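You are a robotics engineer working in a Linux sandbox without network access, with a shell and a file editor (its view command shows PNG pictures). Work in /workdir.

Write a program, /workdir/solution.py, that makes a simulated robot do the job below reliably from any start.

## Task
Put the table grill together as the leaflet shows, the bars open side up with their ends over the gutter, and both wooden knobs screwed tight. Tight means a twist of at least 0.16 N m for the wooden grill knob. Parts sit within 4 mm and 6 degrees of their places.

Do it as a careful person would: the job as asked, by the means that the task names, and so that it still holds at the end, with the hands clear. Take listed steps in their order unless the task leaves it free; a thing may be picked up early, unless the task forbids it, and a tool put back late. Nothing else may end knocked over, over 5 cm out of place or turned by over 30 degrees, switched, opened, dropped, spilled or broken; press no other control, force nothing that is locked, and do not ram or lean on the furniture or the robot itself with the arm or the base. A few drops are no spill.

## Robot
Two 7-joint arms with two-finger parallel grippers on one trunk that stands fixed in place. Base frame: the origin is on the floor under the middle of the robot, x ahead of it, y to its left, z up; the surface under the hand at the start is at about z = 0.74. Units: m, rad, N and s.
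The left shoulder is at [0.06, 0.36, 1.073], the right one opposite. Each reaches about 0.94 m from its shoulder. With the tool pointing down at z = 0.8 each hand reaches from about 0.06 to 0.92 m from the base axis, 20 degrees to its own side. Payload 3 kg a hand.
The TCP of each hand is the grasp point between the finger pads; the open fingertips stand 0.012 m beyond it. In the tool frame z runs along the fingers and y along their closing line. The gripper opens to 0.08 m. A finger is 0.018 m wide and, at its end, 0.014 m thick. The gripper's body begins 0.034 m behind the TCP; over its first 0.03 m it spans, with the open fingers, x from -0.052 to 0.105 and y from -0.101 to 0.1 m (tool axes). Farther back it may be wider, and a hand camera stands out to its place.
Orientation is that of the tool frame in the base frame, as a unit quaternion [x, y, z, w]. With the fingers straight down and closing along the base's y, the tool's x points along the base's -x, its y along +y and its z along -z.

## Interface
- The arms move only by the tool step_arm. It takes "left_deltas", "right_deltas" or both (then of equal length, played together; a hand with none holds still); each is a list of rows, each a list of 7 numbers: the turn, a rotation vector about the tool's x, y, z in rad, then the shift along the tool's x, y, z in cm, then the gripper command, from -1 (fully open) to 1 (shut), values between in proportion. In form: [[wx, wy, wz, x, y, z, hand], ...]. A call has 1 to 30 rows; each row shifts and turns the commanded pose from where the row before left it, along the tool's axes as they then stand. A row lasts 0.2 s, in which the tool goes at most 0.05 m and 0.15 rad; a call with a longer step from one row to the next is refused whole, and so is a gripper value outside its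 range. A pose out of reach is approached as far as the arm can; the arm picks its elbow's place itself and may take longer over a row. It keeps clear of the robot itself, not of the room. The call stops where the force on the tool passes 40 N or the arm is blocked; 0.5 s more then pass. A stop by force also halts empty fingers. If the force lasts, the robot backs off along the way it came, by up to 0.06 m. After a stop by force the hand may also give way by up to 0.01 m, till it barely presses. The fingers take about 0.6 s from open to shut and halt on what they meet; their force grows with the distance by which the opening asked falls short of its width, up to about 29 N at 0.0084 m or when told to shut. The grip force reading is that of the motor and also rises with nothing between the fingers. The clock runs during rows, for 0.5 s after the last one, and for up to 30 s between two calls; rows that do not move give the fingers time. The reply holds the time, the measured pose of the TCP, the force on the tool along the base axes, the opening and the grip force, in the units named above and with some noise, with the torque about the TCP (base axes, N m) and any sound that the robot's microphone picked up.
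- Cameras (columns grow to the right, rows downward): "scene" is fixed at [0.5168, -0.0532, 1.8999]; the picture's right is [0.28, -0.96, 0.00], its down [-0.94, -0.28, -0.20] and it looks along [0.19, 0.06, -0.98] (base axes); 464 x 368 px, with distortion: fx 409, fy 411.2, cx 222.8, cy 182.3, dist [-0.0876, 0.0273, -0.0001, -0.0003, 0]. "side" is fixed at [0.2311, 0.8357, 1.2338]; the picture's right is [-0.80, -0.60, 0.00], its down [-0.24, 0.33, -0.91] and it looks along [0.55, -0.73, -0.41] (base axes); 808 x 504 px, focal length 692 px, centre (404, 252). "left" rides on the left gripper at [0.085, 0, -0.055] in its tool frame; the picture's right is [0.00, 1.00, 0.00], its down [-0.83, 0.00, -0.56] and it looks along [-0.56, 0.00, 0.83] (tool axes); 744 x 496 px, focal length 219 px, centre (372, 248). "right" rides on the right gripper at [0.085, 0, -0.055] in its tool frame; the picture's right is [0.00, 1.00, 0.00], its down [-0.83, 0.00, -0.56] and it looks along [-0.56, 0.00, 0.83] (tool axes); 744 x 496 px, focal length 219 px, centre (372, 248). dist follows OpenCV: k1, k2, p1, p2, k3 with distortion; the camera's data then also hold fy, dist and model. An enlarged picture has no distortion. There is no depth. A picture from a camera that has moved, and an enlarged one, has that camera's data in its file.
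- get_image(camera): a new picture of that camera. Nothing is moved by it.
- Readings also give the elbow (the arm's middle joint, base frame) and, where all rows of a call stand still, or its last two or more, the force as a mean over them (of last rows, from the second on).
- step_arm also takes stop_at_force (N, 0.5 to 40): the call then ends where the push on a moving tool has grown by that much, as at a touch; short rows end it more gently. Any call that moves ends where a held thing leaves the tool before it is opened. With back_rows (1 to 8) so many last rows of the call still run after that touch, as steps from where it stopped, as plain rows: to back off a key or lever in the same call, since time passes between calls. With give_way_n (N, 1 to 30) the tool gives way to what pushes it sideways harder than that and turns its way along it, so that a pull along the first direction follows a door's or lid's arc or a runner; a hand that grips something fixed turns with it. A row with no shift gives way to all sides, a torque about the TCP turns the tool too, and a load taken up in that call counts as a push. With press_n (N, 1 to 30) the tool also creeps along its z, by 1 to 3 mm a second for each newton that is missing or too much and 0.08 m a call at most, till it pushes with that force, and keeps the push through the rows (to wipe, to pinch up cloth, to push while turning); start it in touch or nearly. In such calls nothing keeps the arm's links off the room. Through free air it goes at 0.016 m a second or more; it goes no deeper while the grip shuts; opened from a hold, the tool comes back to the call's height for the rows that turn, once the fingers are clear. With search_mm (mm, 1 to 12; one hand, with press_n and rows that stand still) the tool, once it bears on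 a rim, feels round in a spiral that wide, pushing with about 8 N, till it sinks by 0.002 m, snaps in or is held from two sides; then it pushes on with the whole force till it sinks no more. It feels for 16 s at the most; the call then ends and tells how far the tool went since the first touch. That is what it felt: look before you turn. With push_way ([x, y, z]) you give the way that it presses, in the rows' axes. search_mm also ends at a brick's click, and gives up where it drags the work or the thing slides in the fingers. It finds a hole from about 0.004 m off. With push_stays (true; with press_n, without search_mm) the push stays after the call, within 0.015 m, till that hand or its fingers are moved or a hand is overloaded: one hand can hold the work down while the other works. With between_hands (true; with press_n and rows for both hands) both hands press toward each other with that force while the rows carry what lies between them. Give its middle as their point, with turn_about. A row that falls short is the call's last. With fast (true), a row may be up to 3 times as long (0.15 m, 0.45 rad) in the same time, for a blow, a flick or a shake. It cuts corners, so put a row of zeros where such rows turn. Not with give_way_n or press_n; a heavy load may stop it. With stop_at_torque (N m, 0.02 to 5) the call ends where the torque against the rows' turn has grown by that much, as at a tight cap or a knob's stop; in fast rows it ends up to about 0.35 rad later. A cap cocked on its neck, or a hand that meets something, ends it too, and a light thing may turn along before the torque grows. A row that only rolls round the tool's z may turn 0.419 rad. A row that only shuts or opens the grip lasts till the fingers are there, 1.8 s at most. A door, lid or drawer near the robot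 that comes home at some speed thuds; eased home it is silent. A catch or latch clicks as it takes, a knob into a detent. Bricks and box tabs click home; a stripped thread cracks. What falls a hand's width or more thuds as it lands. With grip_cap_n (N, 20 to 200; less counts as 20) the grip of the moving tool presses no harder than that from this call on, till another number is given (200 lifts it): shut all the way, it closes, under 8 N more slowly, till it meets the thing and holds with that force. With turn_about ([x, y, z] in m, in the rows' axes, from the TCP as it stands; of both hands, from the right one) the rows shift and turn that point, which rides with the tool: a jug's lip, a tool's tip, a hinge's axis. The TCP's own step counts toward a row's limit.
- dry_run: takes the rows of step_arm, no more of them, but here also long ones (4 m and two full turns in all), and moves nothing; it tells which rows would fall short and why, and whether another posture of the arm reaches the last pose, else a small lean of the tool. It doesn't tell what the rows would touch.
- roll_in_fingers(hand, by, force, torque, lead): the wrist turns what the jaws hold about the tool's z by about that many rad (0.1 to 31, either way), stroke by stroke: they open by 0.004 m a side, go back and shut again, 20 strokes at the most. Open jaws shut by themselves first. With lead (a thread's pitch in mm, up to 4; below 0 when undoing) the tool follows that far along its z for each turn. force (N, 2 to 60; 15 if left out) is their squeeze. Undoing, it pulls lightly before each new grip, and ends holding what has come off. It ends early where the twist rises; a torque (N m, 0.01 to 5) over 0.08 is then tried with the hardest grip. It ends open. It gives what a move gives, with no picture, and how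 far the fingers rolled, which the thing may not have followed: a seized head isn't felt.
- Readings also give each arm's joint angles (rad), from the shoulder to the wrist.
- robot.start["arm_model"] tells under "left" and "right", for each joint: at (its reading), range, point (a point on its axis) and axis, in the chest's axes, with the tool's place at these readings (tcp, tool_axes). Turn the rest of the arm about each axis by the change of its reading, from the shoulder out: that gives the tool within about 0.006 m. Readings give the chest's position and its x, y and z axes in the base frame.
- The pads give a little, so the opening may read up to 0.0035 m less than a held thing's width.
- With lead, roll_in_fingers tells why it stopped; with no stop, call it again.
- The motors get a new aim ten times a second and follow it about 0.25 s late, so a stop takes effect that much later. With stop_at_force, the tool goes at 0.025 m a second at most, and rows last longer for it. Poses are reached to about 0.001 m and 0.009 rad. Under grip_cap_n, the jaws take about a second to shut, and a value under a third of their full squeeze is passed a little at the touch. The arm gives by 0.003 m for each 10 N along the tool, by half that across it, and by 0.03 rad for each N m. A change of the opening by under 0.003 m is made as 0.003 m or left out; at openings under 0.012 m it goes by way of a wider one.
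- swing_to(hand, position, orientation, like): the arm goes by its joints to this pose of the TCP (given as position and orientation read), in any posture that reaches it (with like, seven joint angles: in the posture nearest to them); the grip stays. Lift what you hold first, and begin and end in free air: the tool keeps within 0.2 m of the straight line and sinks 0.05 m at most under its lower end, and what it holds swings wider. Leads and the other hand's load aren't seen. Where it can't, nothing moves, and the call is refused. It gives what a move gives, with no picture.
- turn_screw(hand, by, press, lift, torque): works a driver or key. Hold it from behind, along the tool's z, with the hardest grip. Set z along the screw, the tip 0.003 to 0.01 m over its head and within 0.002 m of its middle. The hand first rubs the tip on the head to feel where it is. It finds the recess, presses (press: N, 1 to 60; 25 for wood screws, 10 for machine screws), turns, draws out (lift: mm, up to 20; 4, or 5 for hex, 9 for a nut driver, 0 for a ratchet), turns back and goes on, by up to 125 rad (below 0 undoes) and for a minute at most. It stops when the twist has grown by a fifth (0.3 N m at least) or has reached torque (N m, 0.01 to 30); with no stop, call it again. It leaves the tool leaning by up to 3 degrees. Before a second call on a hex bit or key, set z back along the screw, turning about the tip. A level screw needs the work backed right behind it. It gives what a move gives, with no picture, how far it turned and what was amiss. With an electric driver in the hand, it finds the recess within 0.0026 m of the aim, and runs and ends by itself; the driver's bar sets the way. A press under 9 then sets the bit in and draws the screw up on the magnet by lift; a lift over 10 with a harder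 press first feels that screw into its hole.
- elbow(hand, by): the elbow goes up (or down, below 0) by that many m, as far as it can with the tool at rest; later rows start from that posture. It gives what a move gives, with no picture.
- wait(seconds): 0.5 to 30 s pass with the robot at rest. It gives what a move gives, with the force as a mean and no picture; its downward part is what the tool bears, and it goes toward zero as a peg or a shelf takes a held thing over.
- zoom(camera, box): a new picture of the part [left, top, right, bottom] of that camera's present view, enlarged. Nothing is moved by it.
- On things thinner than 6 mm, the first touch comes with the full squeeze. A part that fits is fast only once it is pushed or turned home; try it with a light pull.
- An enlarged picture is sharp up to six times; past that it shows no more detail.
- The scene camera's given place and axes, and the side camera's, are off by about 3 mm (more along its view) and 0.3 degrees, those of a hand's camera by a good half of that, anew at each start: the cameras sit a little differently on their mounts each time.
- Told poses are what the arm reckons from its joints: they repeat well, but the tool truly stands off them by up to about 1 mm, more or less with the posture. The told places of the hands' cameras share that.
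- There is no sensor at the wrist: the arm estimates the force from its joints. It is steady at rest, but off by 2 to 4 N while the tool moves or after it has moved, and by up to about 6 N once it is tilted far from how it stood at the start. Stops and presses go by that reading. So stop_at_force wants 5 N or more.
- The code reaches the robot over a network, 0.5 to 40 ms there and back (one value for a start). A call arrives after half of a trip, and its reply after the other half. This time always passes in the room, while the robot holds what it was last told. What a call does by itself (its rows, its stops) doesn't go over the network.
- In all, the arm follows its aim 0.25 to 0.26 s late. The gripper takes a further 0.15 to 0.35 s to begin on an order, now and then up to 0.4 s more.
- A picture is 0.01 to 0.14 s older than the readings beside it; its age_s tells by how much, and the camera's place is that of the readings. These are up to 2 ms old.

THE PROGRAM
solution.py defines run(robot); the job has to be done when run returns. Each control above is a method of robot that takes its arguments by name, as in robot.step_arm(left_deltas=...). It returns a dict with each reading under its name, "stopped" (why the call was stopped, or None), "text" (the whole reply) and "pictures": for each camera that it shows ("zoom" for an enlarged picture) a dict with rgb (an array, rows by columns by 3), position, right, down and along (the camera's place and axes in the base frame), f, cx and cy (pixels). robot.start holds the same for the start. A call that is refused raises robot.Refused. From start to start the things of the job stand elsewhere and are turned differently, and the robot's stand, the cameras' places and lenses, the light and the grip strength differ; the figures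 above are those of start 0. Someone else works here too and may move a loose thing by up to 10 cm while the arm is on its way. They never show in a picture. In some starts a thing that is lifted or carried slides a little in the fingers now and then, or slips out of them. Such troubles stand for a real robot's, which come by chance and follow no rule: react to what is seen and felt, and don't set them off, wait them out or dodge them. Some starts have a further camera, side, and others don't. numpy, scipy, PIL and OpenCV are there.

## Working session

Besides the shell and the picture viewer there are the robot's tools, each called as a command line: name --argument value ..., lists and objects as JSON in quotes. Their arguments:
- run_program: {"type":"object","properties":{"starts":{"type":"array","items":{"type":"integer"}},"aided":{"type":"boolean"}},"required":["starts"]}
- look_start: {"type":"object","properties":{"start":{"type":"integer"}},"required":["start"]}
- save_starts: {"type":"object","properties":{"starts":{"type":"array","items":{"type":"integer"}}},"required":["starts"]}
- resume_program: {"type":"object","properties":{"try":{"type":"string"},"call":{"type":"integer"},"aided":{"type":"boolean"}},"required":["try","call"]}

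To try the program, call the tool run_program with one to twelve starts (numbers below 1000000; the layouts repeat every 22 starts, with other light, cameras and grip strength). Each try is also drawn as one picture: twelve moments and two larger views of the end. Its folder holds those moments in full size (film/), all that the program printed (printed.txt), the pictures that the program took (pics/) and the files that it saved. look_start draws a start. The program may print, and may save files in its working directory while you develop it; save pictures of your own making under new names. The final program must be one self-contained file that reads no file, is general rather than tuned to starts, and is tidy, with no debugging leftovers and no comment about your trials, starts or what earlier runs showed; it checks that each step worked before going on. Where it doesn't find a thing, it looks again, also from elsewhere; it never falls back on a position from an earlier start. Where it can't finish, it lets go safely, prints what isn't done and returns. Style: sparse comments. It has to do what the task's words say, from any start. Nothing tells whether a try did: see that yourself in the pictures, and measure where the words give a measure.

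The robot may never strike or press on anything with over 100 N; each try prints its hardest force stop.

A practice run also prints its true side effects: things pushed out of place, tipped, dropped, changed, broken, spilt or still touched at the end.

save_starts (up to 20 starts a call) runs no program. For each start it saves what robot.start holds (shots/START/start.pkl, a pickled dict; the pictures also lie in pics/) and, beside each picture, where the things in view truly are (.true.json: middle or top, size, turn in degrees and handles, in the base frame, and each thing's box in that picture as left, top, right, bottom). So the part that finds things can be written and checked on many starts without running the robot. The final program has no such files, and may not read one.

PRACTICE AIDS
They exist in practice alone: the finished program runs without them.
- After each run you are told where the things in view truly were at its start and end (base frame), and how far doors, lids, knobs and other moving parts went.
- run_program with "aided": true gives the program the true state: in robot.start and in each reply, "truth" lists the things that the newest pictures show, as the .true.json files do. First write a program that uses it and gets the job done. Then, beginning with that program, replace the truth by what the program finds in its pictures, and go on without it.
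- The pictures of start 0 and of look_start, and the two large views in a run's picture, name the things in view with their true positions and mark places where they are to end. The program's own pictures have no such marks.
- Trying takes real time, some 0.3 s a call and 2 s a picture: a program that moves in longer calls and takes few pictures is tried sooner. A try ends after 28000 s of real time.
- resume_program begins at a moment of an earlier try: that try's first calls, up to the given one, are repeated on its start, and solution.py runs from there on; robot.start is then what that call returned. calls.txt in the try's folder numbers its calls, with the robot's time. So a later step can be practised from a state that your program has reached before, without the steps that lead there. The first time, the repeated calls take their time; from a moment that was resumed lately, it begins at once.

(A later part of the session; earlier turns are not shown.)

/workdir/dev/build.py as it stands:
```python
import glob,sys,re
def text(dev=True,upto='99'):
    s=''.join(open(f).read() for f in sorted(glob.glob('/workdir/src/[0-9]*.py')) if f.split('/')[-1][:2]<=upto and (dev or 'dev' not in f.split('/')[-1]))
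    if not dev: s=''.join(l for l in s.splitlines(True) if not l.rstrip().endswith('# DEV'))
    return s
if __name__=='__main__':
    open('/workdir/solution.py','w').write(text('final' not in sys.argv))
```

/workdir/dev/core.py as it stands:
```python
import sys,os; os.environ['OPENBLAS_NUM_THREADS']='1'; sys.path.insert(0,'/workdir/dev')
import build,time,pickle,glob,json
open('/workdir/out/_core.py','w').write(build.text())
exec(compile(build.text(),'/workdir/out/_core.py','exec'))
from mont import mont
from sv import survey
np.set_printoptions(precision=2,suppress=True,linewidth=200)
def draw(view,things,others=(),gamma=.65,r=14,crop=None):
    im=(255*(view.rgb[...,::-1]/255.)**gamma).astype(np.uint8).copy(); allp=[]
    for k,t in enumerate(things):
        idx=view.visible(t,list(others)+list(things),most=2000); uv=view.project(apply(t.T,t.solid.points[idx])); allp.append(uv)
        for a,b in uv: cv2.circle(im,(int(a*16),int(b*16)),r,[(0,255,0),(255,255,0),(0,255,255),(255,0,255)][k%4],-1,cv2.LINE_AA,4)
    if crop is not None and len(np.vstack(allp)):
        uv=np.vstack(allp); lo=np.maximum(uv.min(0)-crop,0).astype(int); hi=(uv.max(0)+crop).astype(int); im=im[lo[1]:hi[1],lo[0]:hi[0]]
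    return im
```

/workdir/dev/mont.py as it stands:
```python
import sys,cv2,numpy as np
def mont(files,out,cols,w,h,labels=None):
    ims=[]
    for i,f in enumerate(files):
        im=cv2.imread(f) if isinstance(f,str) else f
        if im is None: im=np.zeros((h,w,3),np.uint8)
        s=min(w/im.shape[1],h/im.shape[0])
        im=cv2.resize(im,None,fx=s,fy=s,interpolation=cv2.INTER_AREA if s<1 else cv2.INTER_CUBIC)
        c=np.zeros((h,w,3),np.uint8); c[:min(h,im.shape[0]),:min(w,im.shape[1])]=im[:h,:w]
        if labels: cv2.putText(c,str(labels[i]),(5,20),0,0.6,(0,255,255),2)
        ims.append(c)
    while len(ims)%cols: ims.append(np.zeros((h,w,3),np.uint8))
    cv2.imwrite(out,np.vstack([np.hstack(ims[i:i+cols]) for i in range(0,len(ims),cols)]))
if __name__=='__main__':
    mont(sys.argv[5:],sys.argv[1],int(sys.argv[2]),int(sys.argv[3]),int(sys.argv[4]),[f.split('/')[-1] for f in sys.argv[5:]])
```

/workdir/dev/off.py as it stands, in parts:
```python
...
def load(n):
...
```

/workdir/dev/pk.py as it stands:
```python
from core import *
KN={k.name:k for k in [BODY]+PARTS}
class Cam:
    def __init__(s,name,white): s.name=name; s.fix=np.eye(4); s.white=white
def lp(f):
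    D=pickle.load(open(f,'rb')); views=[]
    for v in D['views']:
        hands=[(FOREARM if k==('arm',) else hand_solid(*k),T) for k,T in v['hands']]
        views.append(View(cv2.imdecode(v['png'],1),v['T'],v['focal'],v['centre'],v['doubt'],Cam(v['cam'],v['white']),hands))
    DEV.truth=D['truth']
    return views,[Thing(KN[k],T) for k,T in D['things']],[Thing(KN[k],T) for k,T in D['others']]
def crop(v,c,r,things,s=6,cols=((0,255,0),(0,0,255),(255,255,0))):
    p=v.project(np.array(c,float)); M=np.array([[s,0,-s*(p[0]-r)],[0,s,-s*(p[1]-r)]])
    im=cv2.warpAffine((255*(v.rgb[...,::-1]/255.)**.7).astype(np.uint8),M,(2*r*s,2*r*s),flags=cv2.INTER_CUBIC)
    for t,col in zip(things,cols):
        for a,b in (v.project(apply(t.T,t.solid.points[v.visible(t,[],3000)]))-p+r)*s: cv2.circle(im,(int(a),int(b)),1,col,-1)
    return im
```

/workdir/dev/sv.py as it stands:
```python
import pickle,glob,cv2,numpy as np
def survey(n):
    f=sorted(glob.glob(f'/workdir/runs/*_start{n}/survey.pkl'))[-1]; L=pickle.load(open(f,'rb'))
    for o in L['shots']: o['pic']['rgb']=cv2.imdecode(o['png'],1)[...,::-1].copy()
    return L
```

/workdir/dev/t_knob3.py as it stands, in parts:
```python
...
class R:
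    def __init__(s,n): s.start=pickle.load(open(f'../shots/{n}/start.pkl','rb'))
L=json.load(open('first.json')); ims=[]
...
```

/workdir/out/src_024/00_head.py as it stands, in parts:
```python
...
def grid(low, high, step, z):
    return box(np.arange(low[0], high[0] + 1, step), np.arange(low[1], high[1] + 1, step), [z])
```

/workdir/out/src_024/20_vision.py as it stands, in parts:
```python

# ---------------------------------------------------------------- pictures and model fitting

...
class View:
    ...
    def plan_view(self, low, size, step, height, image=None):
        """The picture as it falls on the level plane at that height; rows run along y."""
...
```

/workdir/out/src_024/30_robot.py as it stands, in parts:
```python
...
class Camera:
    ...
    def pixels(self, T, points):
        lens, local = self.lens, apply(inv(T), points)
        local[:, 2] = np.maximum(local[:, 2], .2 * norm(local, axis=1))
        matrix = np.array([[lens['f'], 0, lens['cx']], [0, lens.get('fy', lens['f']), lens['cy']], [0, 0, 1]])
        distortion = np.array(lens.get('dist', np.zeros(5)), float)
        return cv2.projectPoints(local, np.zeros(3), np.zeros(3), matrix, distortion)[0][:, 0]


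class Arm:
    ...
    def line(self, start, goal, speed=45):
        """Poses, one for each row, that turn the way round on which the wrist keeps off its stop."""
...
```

```bash
cd /workdir/runs; grep -vE "swung|pads|   body |review" 024_start60/log.txt | cut -c1-260 | sed -n 1,110p
```

```text
[30 25s] survey body [ 729.4 -118.   740.4] yaw -92.2 pitch 0.0 roll 0.0 m 0.51 err[-0.1 -0.4  0.4] 0
[30 25s]   parts (4 2 1 6 2)
[30 25s] brinks (-12.34 inf) ([631.1 137.1 767.3] right [11. -0.  0.] [20. 30.  0.])
[35 50s]   seen knob [631.  137.6 767.6] yaw -141.2 pitch 1.0 roll -0.0 m 0.58 err[-0.   0.6  0.6] 22
[37 52s]   seen knob [631.  137.6 767.6] yaw -141.1 pitch 0.4 roll -0.0 m 0.58 err[-0.   0.6  0.6] 22
[39 56s]   down 0.42 [ 0.2 -0.3  0.4] [-0.3  2.   0.5] 45.90
[40 58s]   shut 30.70 39.60 [-0.4  1.2  1. ]
[71 86s] survey body [ 729.5 -118.   740.3] yaw -92.2 pitch -0.0 roll 0.0 m 0.50 err[-0.  -0.3  0.3] 0
[71 86s]   parts (4 2 1 6 2)
[71 86s] brinks (inf 23.65) False
[71 86s] body way ((729 -117 -92) (630 -80 -90)) ([-141.5  -42.    78. ] [141.5  42.   78. ])
[86 118s] slid None ((2.80 39.80 [ 6.8 -4.9 -1.7] (2.28 0.47)) (3.10 40.50 [ 3.4 -0.9  1.5] (0.99 0.40)))
[91 121s] == fill brick [94.5  0.  32.5]
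[91 121s] plan 6.45 right [ 677.7 -495.2  763. ] [-0.  0. 14.] [ 0.  0. -1.]
[97 134s]   seen brick [ 678.3 -494.3  761.9] yaw -0.2 pitch 0.7 roll -0.1 m 0.63 err[ 0.3 -0.3 -1.1] 1
[99 135s]   seen brick [ 678.7 -494.3  762. ] yaw -0.2 pitch 0.8 roll 0.0 m 0.61 err[ 0.7 -0.3 -1. ] 1
[101 139s]   down 0.87 [-0.3 -0.2  0.9] [0.1 0.  0.9] 48.00
[102 141s]   shut 44.60 40.50 [ 0.7 -0.1  0.7]
[108 147s]   held brick [ 631.7 -171.7  811.9] yaw -0.4 pitch -0.2 roll -11.6 m 0.48 err[ 0.7 -0.7 -0.1] 0 slid [ 0.  -0.2 -1.1  0.5  0.   0. ]
[110 154s]   lowered (0 0) -0.54 [ 0.1  1.1 -0.6] [0.2 1.6 0.8]
[113 154s]   held brick [ 631.8 -171.3  776.6] yaw 0.2 pitch -0.2 roll -11.1 m 0.60 err[ 0.8 -0.3 -0.4] 0 slid [-0.1  0.1  0.2  0.1  0.2 -0.1]
[113 154s]   before 0.37
[118 158s]   left brick [ 631.1 -173.1  772. ] yaw -0.2 pitch 0.1 roll -0.9 m 0.66 err[ 0.1 -0.1  0. ] 0 miss (1.72 0.89) [-0.2  1.4 -1. ]
[118 158s] == fill brick [-94.5   0.   32.5]
[118 158s] plan 12.92 right [ 678.6 -559.4  761.6] [-0.  0. 14.] [ 0.  0. -1.]
[121 164s]   seen brick [ 678.4 -558.6  761.9] yaw -0.1 pitch 0.5 roll -0.6 m 0.63 err[ 0.4 -0.6 -1.1] 1
[123 165s]   seen brick [ 678.7 -558.5  762. ] yaw -0.1 pitch 0.7 roll -0.4 m 0.63 err[ 0.7 -0.5 -1. ] 1
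[126 170s]   down 0.37 [-0.  -0.1  0.4] [0.2 0.9 0.2] 79.70
[127 172s]   shut 44.60 40.50 [-0.6  1.3 -0.4]
[134 181s]   held brick [632.3  10.5 811.8] yaw 0.1 pitch -0.6 roll 9.9 m 0.52 err[ 1.3 -0.5 -0.2] 1 slid [ 0.1 -0.1 -0.8  0.7  0.2  0. ]
[138 190s]   lowered (0 0) 1.02 [0.2 1.2 1. ] [ 0.1 -0.2 -1.5]
[141 190s]   held brick [632.1  13.3 777.2] yaw -0.5 pitch 0.0 roll 8.5 m 0.61 err[ 1.1 -0.7 -0.8] 1 slid [-0.1 -0.1  0.  -0.4 -0.1 -0. ]
[141 190s]   before -0.20
[146 194s]   left brick [631.6  14.2 771.4] yaw -0.7 pitch 0.4 roll 0.2 m 0.69 err[ 0.6 -0.8 -0.6] 0 miss (1.40 0.69) [-0.2 -0.1 -1.4]
[146 194s] == fill brick [31.5  0.  32.5]
[146 194s] plan 13.05 right [ 825.1 -559.   764.6] [-0.  0. 14.] [ 0.  0. -1.]
[149 200s]   seen brick [ 822.5 -558.5  761.8] yaw -0.1 pitch 0.7 roll -0.1 m 0.64 err[ 0.5 -0.5 -1.2] 1
[151 202s]   seen brick [ 822.6 -558.7  762. ] yaw -0.1 pitch 0.7 roll -0.4 m 0.62 err[ 0.6 -0.7 -1. ] 1
[155 207s]   down 0.15 [-0.4  0.4  0.2] [1.6 0.8 1.1] 79.70
[156 209s]   shut 44.60 39.70 [-0.8  1.8  0.9]
[162 217s]   held brick [ 629.2 -110.8  808.3] yaw -0.2 pitch -0.0 roll -4.4 m 0.51 err[ 1.2 -0.8 -0.7] 0 slid [ 0.2 -0.1 -0.8 -0.7  0.2  0. ]
[164 224s]   lowered (0 0) -0.71 [ 0.7 -1.1 -0.7] [ 0.3  1.  -0.9]
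[167 224s]   held brick [ 632.2 -111.8  774.7] yaw -0.2 pitch -0.1 roll -6.1 m 0.61 err[ 1.2 -0.8 -0.3] 0 slid [-0.2 -0.   0.   1.   0.1  0. ]
[167 224s]   before -2.74
[172 227s]   left brick [ 631.7 -112.2  772.1] yaw -0.1 pitch 0.1 roll -1.0 m 0.68 err[ 0.7 -0.2  0.1] 0 miss (1.07 0.91) [ 0.2 -0.5 -0.9]
[172 227s] == fill brick [-31.5   0.   32.5]
[172 227s] shove inf 10.65 (right [  -0.8   -0.4   -0.5   -0.5    0.9    0.     0.4    0.2   -0.9  891.2 -266.7  780.4] [-58.5  28.4   0. ])
[203 261s] survey body [631.6 -80.1 740.5] yaw -90.2 pitch 0.0 roll -0.0 m 0.47 err[ 0.1 -0.1  0.5] 0
[203 261s]   parts (4 2 1 6 2) 
      brick [ 941.8 -256.9  764.9] yaw 107.8 pitch -2.1 roll 84.2 m 0.38 err[-11.2  -2.9  12.9] 2
[203 261s] shove inf inf None
[203 261s] !!!!!!!! TROUBLE no brick can be taken
[235 307s] survey body [631.7 -80.  740.5] yaw -90.2 pitch 0.0 roll -0.1 m 0.45 err[ 0.2 -0.   0.5] 0
[235 307s]   parts (4 2 1 6 2) 
      brick [ 941.8 -256.8  765.2] yaw 107.9 pitch -2.0 roll 84.2 m 0.38 err[-11.2  -2.8  13.2] 2
[235 307s] == fill brick [-31.5   0.   32.5]
[235 307s] shove inf inf None
[235 307s] !!!!!!!! TROUBLE no brick can be taken
[267 348s] survey body [631.7 -79.9 740.5] yaw -90.2 pitch -0.0 roll -0.1 m 0.46 err[0.2 0.1 0.5] 0
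[267 348s]   parts (4 2 1 6 2) 
      brick [ 941.8 -256.7  765.1] yaw 107.9 pitch -1.9 roll 84.3 m 0.37 err[-11.2  -2.7  13.1] 2
[267 348s] == fill brick [-31.5   0.   32.5]
[267 348s] shove inf inf None
[267 348s] !!!!!!!! TROUBLE no brick can be taken
[299 391s] survey body [631.6 -80.1 740.5] yaw -90.2 pitch -0.0 roll -0.1 m 0.46 err[ 0.1 -0.1  0.5] 0
[299 391s]   parts (4 2 1 6 2) 
      brick [ 941.7 -257.1  765.6] yaw 107.5 pitch -3.0 roll 84.2 m 0.36 err[-11.3  -3.1  13.6] 3
[299 391s] == fill brick [-31.5   0.   32.5]
[299 391s] shove inf inf None
[299 391s] !!!!!!!! TROUBLE no brick can be taken
[331 435s] survey body [631.7 -80.2 740.4] yaw -90.2 pitch 0.0 roll -0.1 m 0.46 err[ 0.2 -0.2  0.4] 0
[331 435s]   parts (4 2 1 6 2) 
      brick [ 935.5 -257.4  796.7] yaw 107.3 pitch -3.4 roll 84.1 m 0.37 err[-17.5  -3.4  44.7] 3
[331 435s] == fill brick [-31.5   0.   32.5]
[331 435s] shove inf inf None
[331 435s] !!!!!!!! TROUBLE no brick can be taken
[363 485s] survey body [631.7 -79.9 740.4] yaw -90.2 pitch -0.0 roll -0.1 m 0.46 err[0.2 0.1 0.4] 0
[363 485s]   parts (4 2 1 6 2) 
      brick [ 634.7 -175.7  806. ] yaw 179.8 pitch -0.3 roll 11.3 m 0.43 err[ 3.7 -2.7 34. ] 0
[363 485s] == fill brick [-31.5   0.   32.5]
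[363 485s] plan 3.03 right [ 634.7 -175.7  806. ] [-0.   0.   9.5] [ 0.  0. -1.]
[368 515s]   seen brick [ 622.7 -169.8  802.6] yaw -0.6 pitch -1.9 roll -8.5 m 0.42 err[-8.3  3.2 30.6] 2
[370 516s]   seen brick [ 622.1 -175.6  792.2] yaw -0.7 pitch 5.2 roll -6.1 m 0.35 err[-8.9 -2.6 20.2] 5
[372 520s]   down 0.23 [ 0.3 -0.7  0.3] [0.9 2.6 1.1] 48.40
[373 522s]   shut 0.00 29.50 [0.8 1.1 1.3]
[373 522s] !!!!!!!! TROUBLE the fingers did not get round the brick
[404 548s] survey body [631.6 -79.9 740.5] yaw -90.2 pitch -0.0 roll -0.1 m 0.47 err[0.1 0.1 0.5] 0
[404 548s]   parts (4 2 1 6 2) 
      brick [ 634.8 -113.3  800.8] yaw 179.8 pitch -0.4 roll -5.3 m 0.38 err[ 3.8 -1.3 28.8] 0
[404 548s] == fill brick [-31.5   0.   32.5]
[404 548s] plan 6.53 right [ 634.8 -113.3  800.8] [-0.  0. 14.] [ 0.  0. -1.]
[409 581s]   seen brick [ 622.7 -114.9  790.9] yaw -0.4 pitch 3.6 roll 0.3 m 0.55 err[-8.3 -2.9 18.9] 4
[411 583s]   seen brick [ 624.9 -111.7  772.3] yaw 0.7 pitch 6.1 roll 1.3 m 0.47 err[-6.1  0.3  0.3] 6
[411 583s] !!!!!!!! TROUBLE there is no room to take the brick so
[441 607s] survey body [631.7 -80.1 740.5] yaw -90.2 pitch -0.0 roll -0.1 m 0.46 err[ 0.2 -0.1  0.5] 0
[441 607s]   parts (4 2 1 6 2) 
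      brick [ 634.5 -175.5  801.5] yaw 179.5 pitch -0.7 roll 11.6 m 0.39 err[ 3.5 -2.5 29.5] 1
[441 607s] == fill brick [-31.5   0.   32.5]
[441 607s] shove 6.80 4.96 (right [  -0.9   -0.5   -0.    -0.5    0.9    0.     0.     0.    -1.   634.5 -175.5  830.7] [ 0.1 15.   0. ])
[474 673s] survey body [631.7 -80.  740.6] yaw -90.2 pitch 0.0 roll -0.1 m 0.47 err[ 0.2 -0.   0.6] 0
[474 673s]   parts (4 2 1 6 2) 
      brick [ 941.8 -256.9  765.4] yaw 108.0 pitch -1.9 roll 84.3 m 0.36 err[-11.2  -2.9  13.4] 2
[474 673s] shove inf inf None
[474 673s] !!!!!!!! TROUBLE no brick can be taken
[506 718s] survey body [631.7 -80.  740.5] yaw -90.2 pitch -0.0 roll -0.1 m 0.46 err[ 0.2 -0.   0.5] 0
[506 718s]   parts (4 2 1 6 2) 
      brick [ 941.7 -257.1  766. ] yaw 107.6 pitch -2.9 roll 84.3 m 0.37 err[-11.3  -3.1  14. ] 3
[506 718s] == fill brick [-31.5   0.   32.5]
[506 718s] shove inf inf None
[506 718s] !!!!!!!! TROUBLE no brick can be taken
```

```bash
cd /workdir/runs; grep -E "brinks|fill knob|TROUBLE|shove|plan.*\[(12|11|-17|-20)|seen knob|  down|shut|^      " 024_start53/log.txt | cut -c1-230 | awk 'NR<12 || /knob|TROUBLE|shove/ || f; /fill knob/{f=1}'
```

```text
[31 24s] brinks (inf -4.22) ([625.  288.3 767.3] left [-17.  -0.   0.] [30. 10.  0.])
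[36 61s]   seen knob [624.  287.7 766.8] yaw -155.4 pitch 1.7 roll 0.0 m 0.50 err[-1.  -0.3 -0.2] 156
[38 63s]   seen knob [623.7 287.5 767.1] yaw -155.4 pitch 1.6 roll 0.0 m 0.50 err[-1.3 -0.5  0.1] 156
[40 67s]   down -0.54 [-0.9  0.  -0.5] [-0.3  1.6  1.2] 38.40
[41 68s]   shut 24.10 22.10 [-0.2  1.6  1.3]
[73 96s] brinks (inf 26.46) False
[108 190s]   down 0.60 [-0.1  0.3  0.6] [ 0.2 -0.7  3.3] 47.90
[109 191s]   shut 44.90 22.00 [ 0.8 -0.8  3.1]
[134 220s]   down -0.20 [ 0.5 -0.3 -0.2] [-0.3 -0.5  2.3] 49.00
[135 222s]   shut 44.90 21.80 [-1.3 -0.6  2.4]
[160 253s]   down -0.21 [-0.1 -0.1 -0.2] [-0.1  1.   1.8] 79.90
[210 333s] !!!!!!!! TROUBLE the brick does not stay put in the fingers
[515 702s] == fill knob [173.   0.  88.]
[515 702s] plan 10.39 left [654.7 295.2 766.6] [-17.   0.   0.] [ 0.  0. -1.]
[521 724s]   seen knob [654.7 294.4 766.5] yaw -155.3 pitch 0.2 roll 0.0 m 0.53 err[-0.3 -0.6 -0.5] 90
[523 726s]   seen knob [654.5 294.3 766.6] yaw -155.3 pitch 0.1 roll 0.0 m 0.52 err[-0.5 -0.7 -0.4] 90
[525 730s]   down 0.26 [0.8 0.6 0.3] [0.1 1.4 0.7] 38.40
[526 732s]   shut 23.50 21.60 [0.2 1.4 0.9]
[564 783s]   seen knob [ 657.9 -180.8  835.9] yaw 142.8 pitch 89.6 roll -128.8 m 0.64 err[-0.1  0.2 -0.1] 0
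[566 785s]   seen knob [ 657.7 -180.5  836.3] yaw 149.2 pitch 89.6 roll -135.2 m 0.66 err[-0.3  0.5  0.3] 0
[568 789s]   down 0.03 [-0.   0.1  0. ] [-0.1  0.6  2.7] 45.60
[569 791s]   shut 30.60 22.50 [-0.1  0.   2.9]
[578 955s] == fill knob [-173.    0.   88.]
[578 955s] plan 12.53 left [590.2 358.6 756.5] [12.  0.  2.] [-0.6  0.  -0.8]
[585 966s]   seen knob [590.6 359.  756. ] yaw -119.2 pitch -1.1 roll 0.0 m 0.57 err[0.6 1.  0. ] 1
[587 968s]   seen knob [590.7 358.7 756.1] yaw -119.1 pitch -0.8 roll 0.1 m 0.56 err[0.7 0.7 0.1] 1
[590 973s]   down 7.60 [0.4 0.1 7.6] [1.  0.1 3.3] 46.20
[590 973s] !!!!!!!! TROUBLE the fingers did not get round the knob
[621 998s] == fill knob [-173.    0.   88.]
[621 998s] plan 16.38 left [590.3 358.7 756.5] [-17.   0.   0.] [ 0.  0. -1.]
[626 1018s]   seen knob [589.9 358.  755.2] yaw -119.3 pitch 0.2 roll 0.0 m 0.54 err[-0.1 -0.  -0.8] 0
[628 1020s]   seen knob [590.2 357.6 755.4] yaw -119.2 pitch 0.3 roll 0.0 m 0.53 err[ 0.2 -0.4 -0.6] 0
[631 1025s]   down 7.05 [ 0.7 -0.8  7. ] [-0.9  0.9  2.9] 38.40
[631 1025s] !!!!!!!! TROUBLE the fingers did not get round the knob
[662 1049s] == fill knob [-173.    0.   88.]
[662 1049s] shove 16.77 8.49 (left [ -0.8   0.5   0.3   0.5   0.9   0.   -0.2   0.1  -1.  592.9 356.7 786.5] [ -7.3 -13.1   0. ])
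[668 1075s]   shoved [ -7.3 -13.1   0. ] [0.7 3.9 5.6]
[697 1097s] plan 6.22 left [581.2 349.5 755.3] [12.  0.  2.] [-0.6  0.  -0.8]
[703 1119s]   seen knob [581.6 349.9 754.5] yaw -119.8 pitch -0.2 roll -0.0 m 0.56 err[-0.4  0.9 -0.5] 90
[703 1119s] !!!!!!!! TROUBLE there is no room to take the knob so
[734 1142s] == fill knob [-173.    0.   88.]
[734 1142s] plan 16.52 left [581.2 349.4 755.4] [12.  0.  2.] [-0.6  0.  -0.8]
[740 1162s]   seen knob [581.9 350.2 754.4] yaw -119.9 pitch -0.7 roll -0.0 m 0.57 err[-0.1  1.2 -0.6] 90
[740 1162s] !!!!!!!! TROUBLE there is no room to take the knob so
[771 1185s] == fill knob [-173.    0.   88.]
[771 1185s] shove 19.40 15.83 (left [ -0.8   0.5   0.3   0.5   0.9   0.   -0.2   0.1  -1.  583.9 348.2 784.9] [  3.9 -14.5   0. ])
[777 1212s]   shoved [  3.9 -14.5   0. ] [0.5 3.3 1.8]
[806 1234s] plan 13.43 left [574.2 343.8 755.2] [-17.   0.   0.] [ 0.  0. -1.]
[811 1253s]   seen knob [574.3 343.  754.7] yaw -119.6 pitch 0.5 roll 0.0 m 0.53 err[-0.7 -0.  -0.3] 89
[813 1255s]   seen knob [574.3 342.9 754.7] yaw -119.6 pitch 0.3 roll 0.0 m 0.53 err[-0.7 -0.1 -0.3] 89
[816 1260s]   down 7.66 [ 0.6 -0.7  7.6] [-1.   1.6  2.2] 37.70
[816 1260s] !!!!!!!! TROUBLE the fingers did not get round the knob
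[847 1284s] == fill knob [-173.    0.   88.]
[847 1284s] plan 12.24 left [574.1 343.7 755.1] [12.  0.  2.] [-0.6  0.  -0.8]
[853 1304s]   seen knob [575.2 343.8 754.6] yaw -119.8 pitch 0.4 roll -0.0 m 0.58 err[ 0.2  0.8 -0.4] 89
[855 1305s]   seen knob [575.  343.6 754.9] yaw -119.7 pitch 0.4 roll -0.0 m 0.60 err[ 0.   0.6 -0.1] 89
[857 1310s]   down 0.32 [-0.6 -0.4  0.3] [1.6 0.4 1.9] 45.90
[858 1311s]   shut 30.60 22.00 [1.5 0.5 2. ]
[878 1338s]   seen knob [662.3 165.6 835.3] yaw -85.4 pitch 89.7 roll 69.3 m 0.63 err[-0.7  0.6 -0.7] 0
[880 1339s]   seen knob [662.2 165.5 835.7] yaw -82.4 pitch 89.8 roll 66.3 m 0.62 err[-0.8  0.5 -0.3] 0
[882 1344s]   down -0.70 [-0.  -0.2 -0.7] [0.4 1.4 2. ] 45.60
[883 1345s]   shut 30.60 21.50 [0.7 1.6 2.1]
```

```bash
cd /workdir/dev; python3 - <<'E'
import cv2
im=cv2.imread('../runs/024_start60/d203_survey.jpg'); print(im.shape)
from pk import *
V,T,O=lp('../runs/024_start60/d203_survey.pkl')
a=V[0].plan_view((480,-700),(700,1400),1,740,V[0].rgb)[::-1,:,::-1]
b=cv2.resize(V[2].rgb[...,::-1],(744,496)); c=cv2.resize(V[4].rgb[...,::-1],(744,496))
cv2.imwrite('m.jpg',np.hstack([cv2.resize(np.ascontiguousarray(a),(496,992)),np.vstack([b,c])]))
E
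```

```text
(496, 3301, 3)
```

View /workdir/dev/m.jpg

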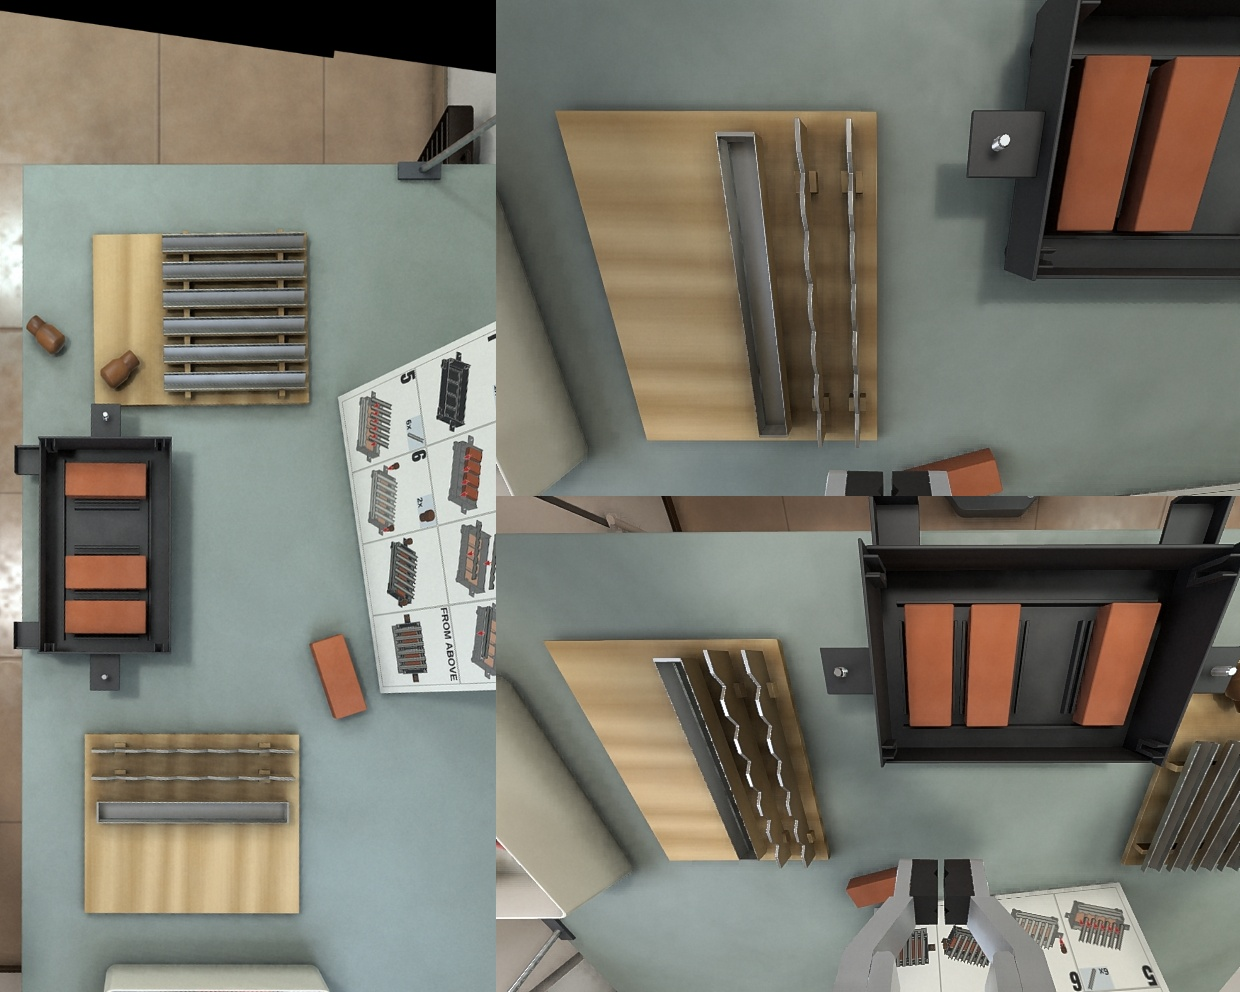

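```bash
cd /workdir/dev; python3 - <<'E'
from core import *
ims=[]
for n in range(22):
    S=pickle.load(open(f'../shots/{n}/start.pkl','rb')); p=S['pictures']['scene']; cam=Camera('scene',p)
    pts=grid((760,-700),(1200,700),3,740); px=cam.pixels(cam.told,pts).astype(np.float32).reshape(147,-1,2)
    im=cv2.remap(p['rgb'],px,None,cv2.INTER_LINEAR)[::-1,::-1,::-1].copy()
    for x in (945,1000): cv2.line(im,(0,146-(x-760)//3),(467,146-(x-760)//3),(0,0,255),1)
    cv2.putText(im,str(n),(5,20),0,.7,(0,0,255),2); ims.append(im)
while len(ims)%4: ims.append(ims[0]*0)
cv2.imwrite('m.jpg',np.vstack([np.hstack(ims[i:i+4]) for i in range(0,len(ims),4)]))
E
cat ../shots/16/pics/*scene.true.json | head -c 600; ls ../shots/16/pics
```

```text
{"time_s": 0.0, "things": [{"name": "table grill body", "centre": [0.712, -0.117, 0.781], "size": [0.384, 0.211, 0.082], "yaw": -92.0, "tilt": 0, "foot_top_z": [0.74, 0.822], "box": [171, 128, 273, 230]}, {"name": "grill bar", "centre": [0.805, 0.342, 0.766], "size": [0.024, 0.196, 0.017], "yaw": -89.0, "tilt": 0, "foot_top_z": [0.757, 0.775], "box": [137, 57, 182, 94]}, {"name": "grill bar", "centre": [0.806, 0.304, 0.766], "size": [0.024, 0.196, 0.017], "yaw": -89.0, "tilt": 0, "foot_top_z": [0.757, 0.775], "box": [143, 63, 188, 101]}, {"name": "grill bar", "centre": [0.806, 0.266, 0.766], "000_left.json
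000_left.png
000_left.true.json
000_right.json
000_right.png
000_right.true.json
000_scene.json
000_scene.png
000_scene.true.json
000_side.json
000_side.png
000_side.true.json
```

View /workdir/dev/m.jpg

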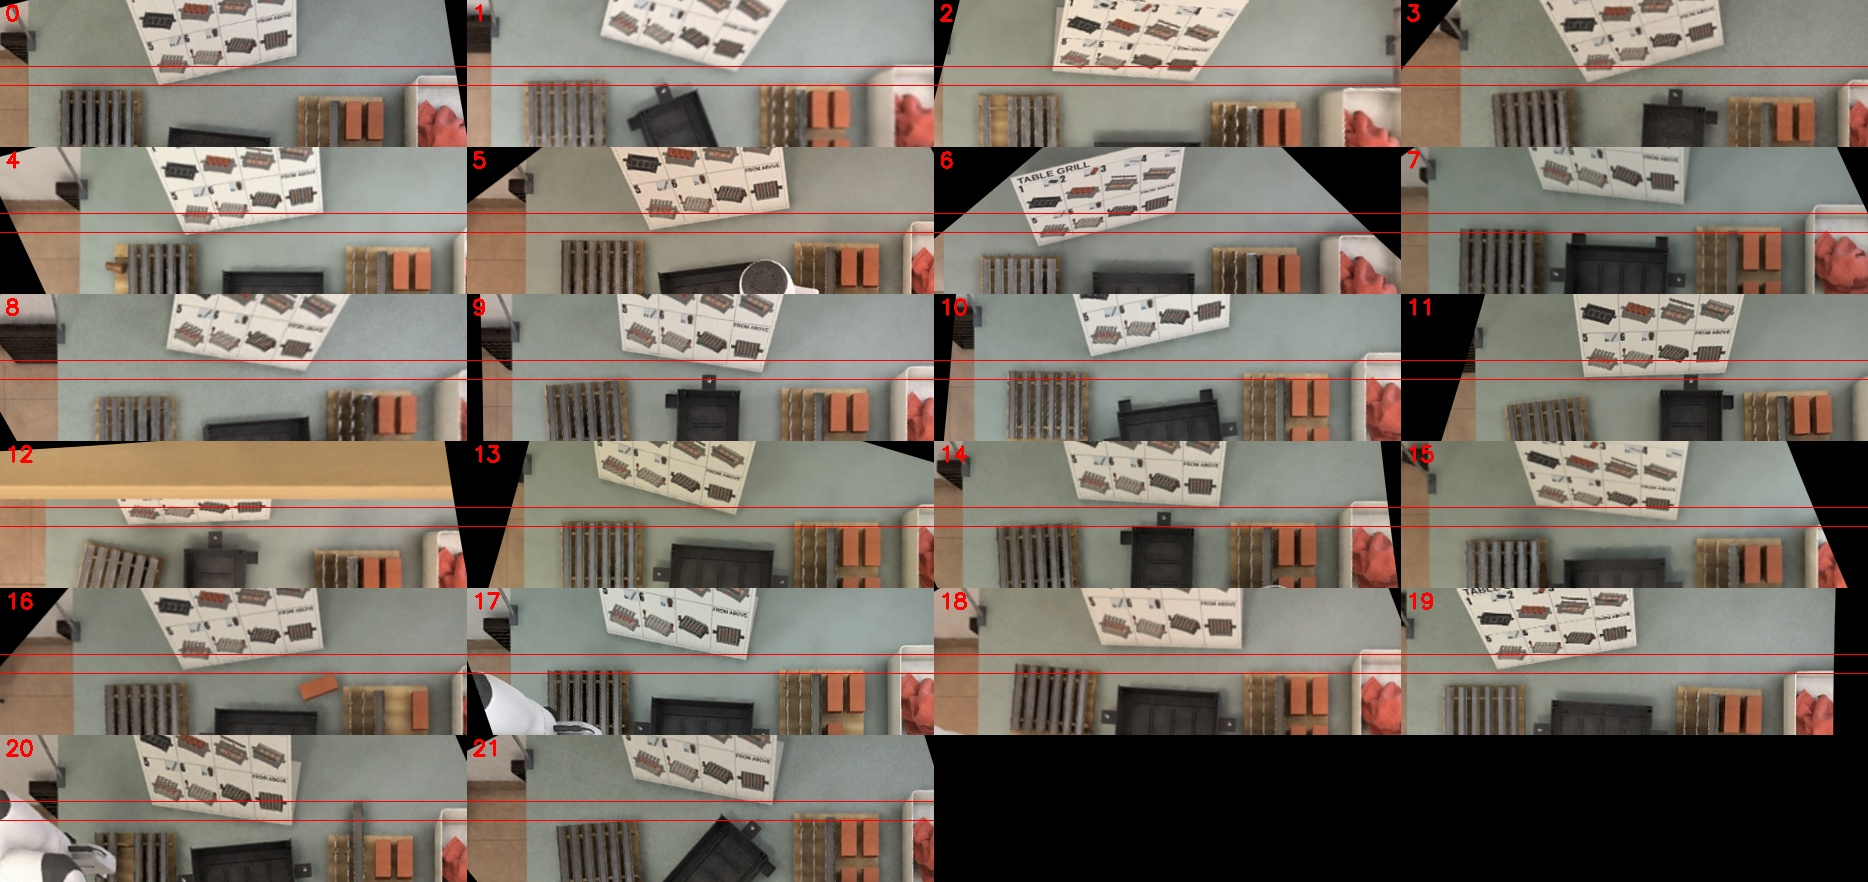

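```bash
cd /workdir/dev; python3 - <<'E'
from core import *
ims=[]
for n in (0,12,6,16,20,5):
    S=pickle.load(open(f'../shots/{n}/start.pkl','rb'))
    if 'side' in S['pictures']:
        p=S['pictures']['side']; im=cv2.resize(p['rgb'][...,::-1],(808,504)); cv2.putText(im,str(n),(5,20),0,.7,(0,0,255),2); ims.append(im)
print(len(ims))
while len(ims)%2: ims.append(ims[0]*0)
cv2.imwrite('m.jpg',np.vstack([np.hstack(ims[i:i+2]) for i in range(0,len(ims),2)]))
E
```

```text
6
```

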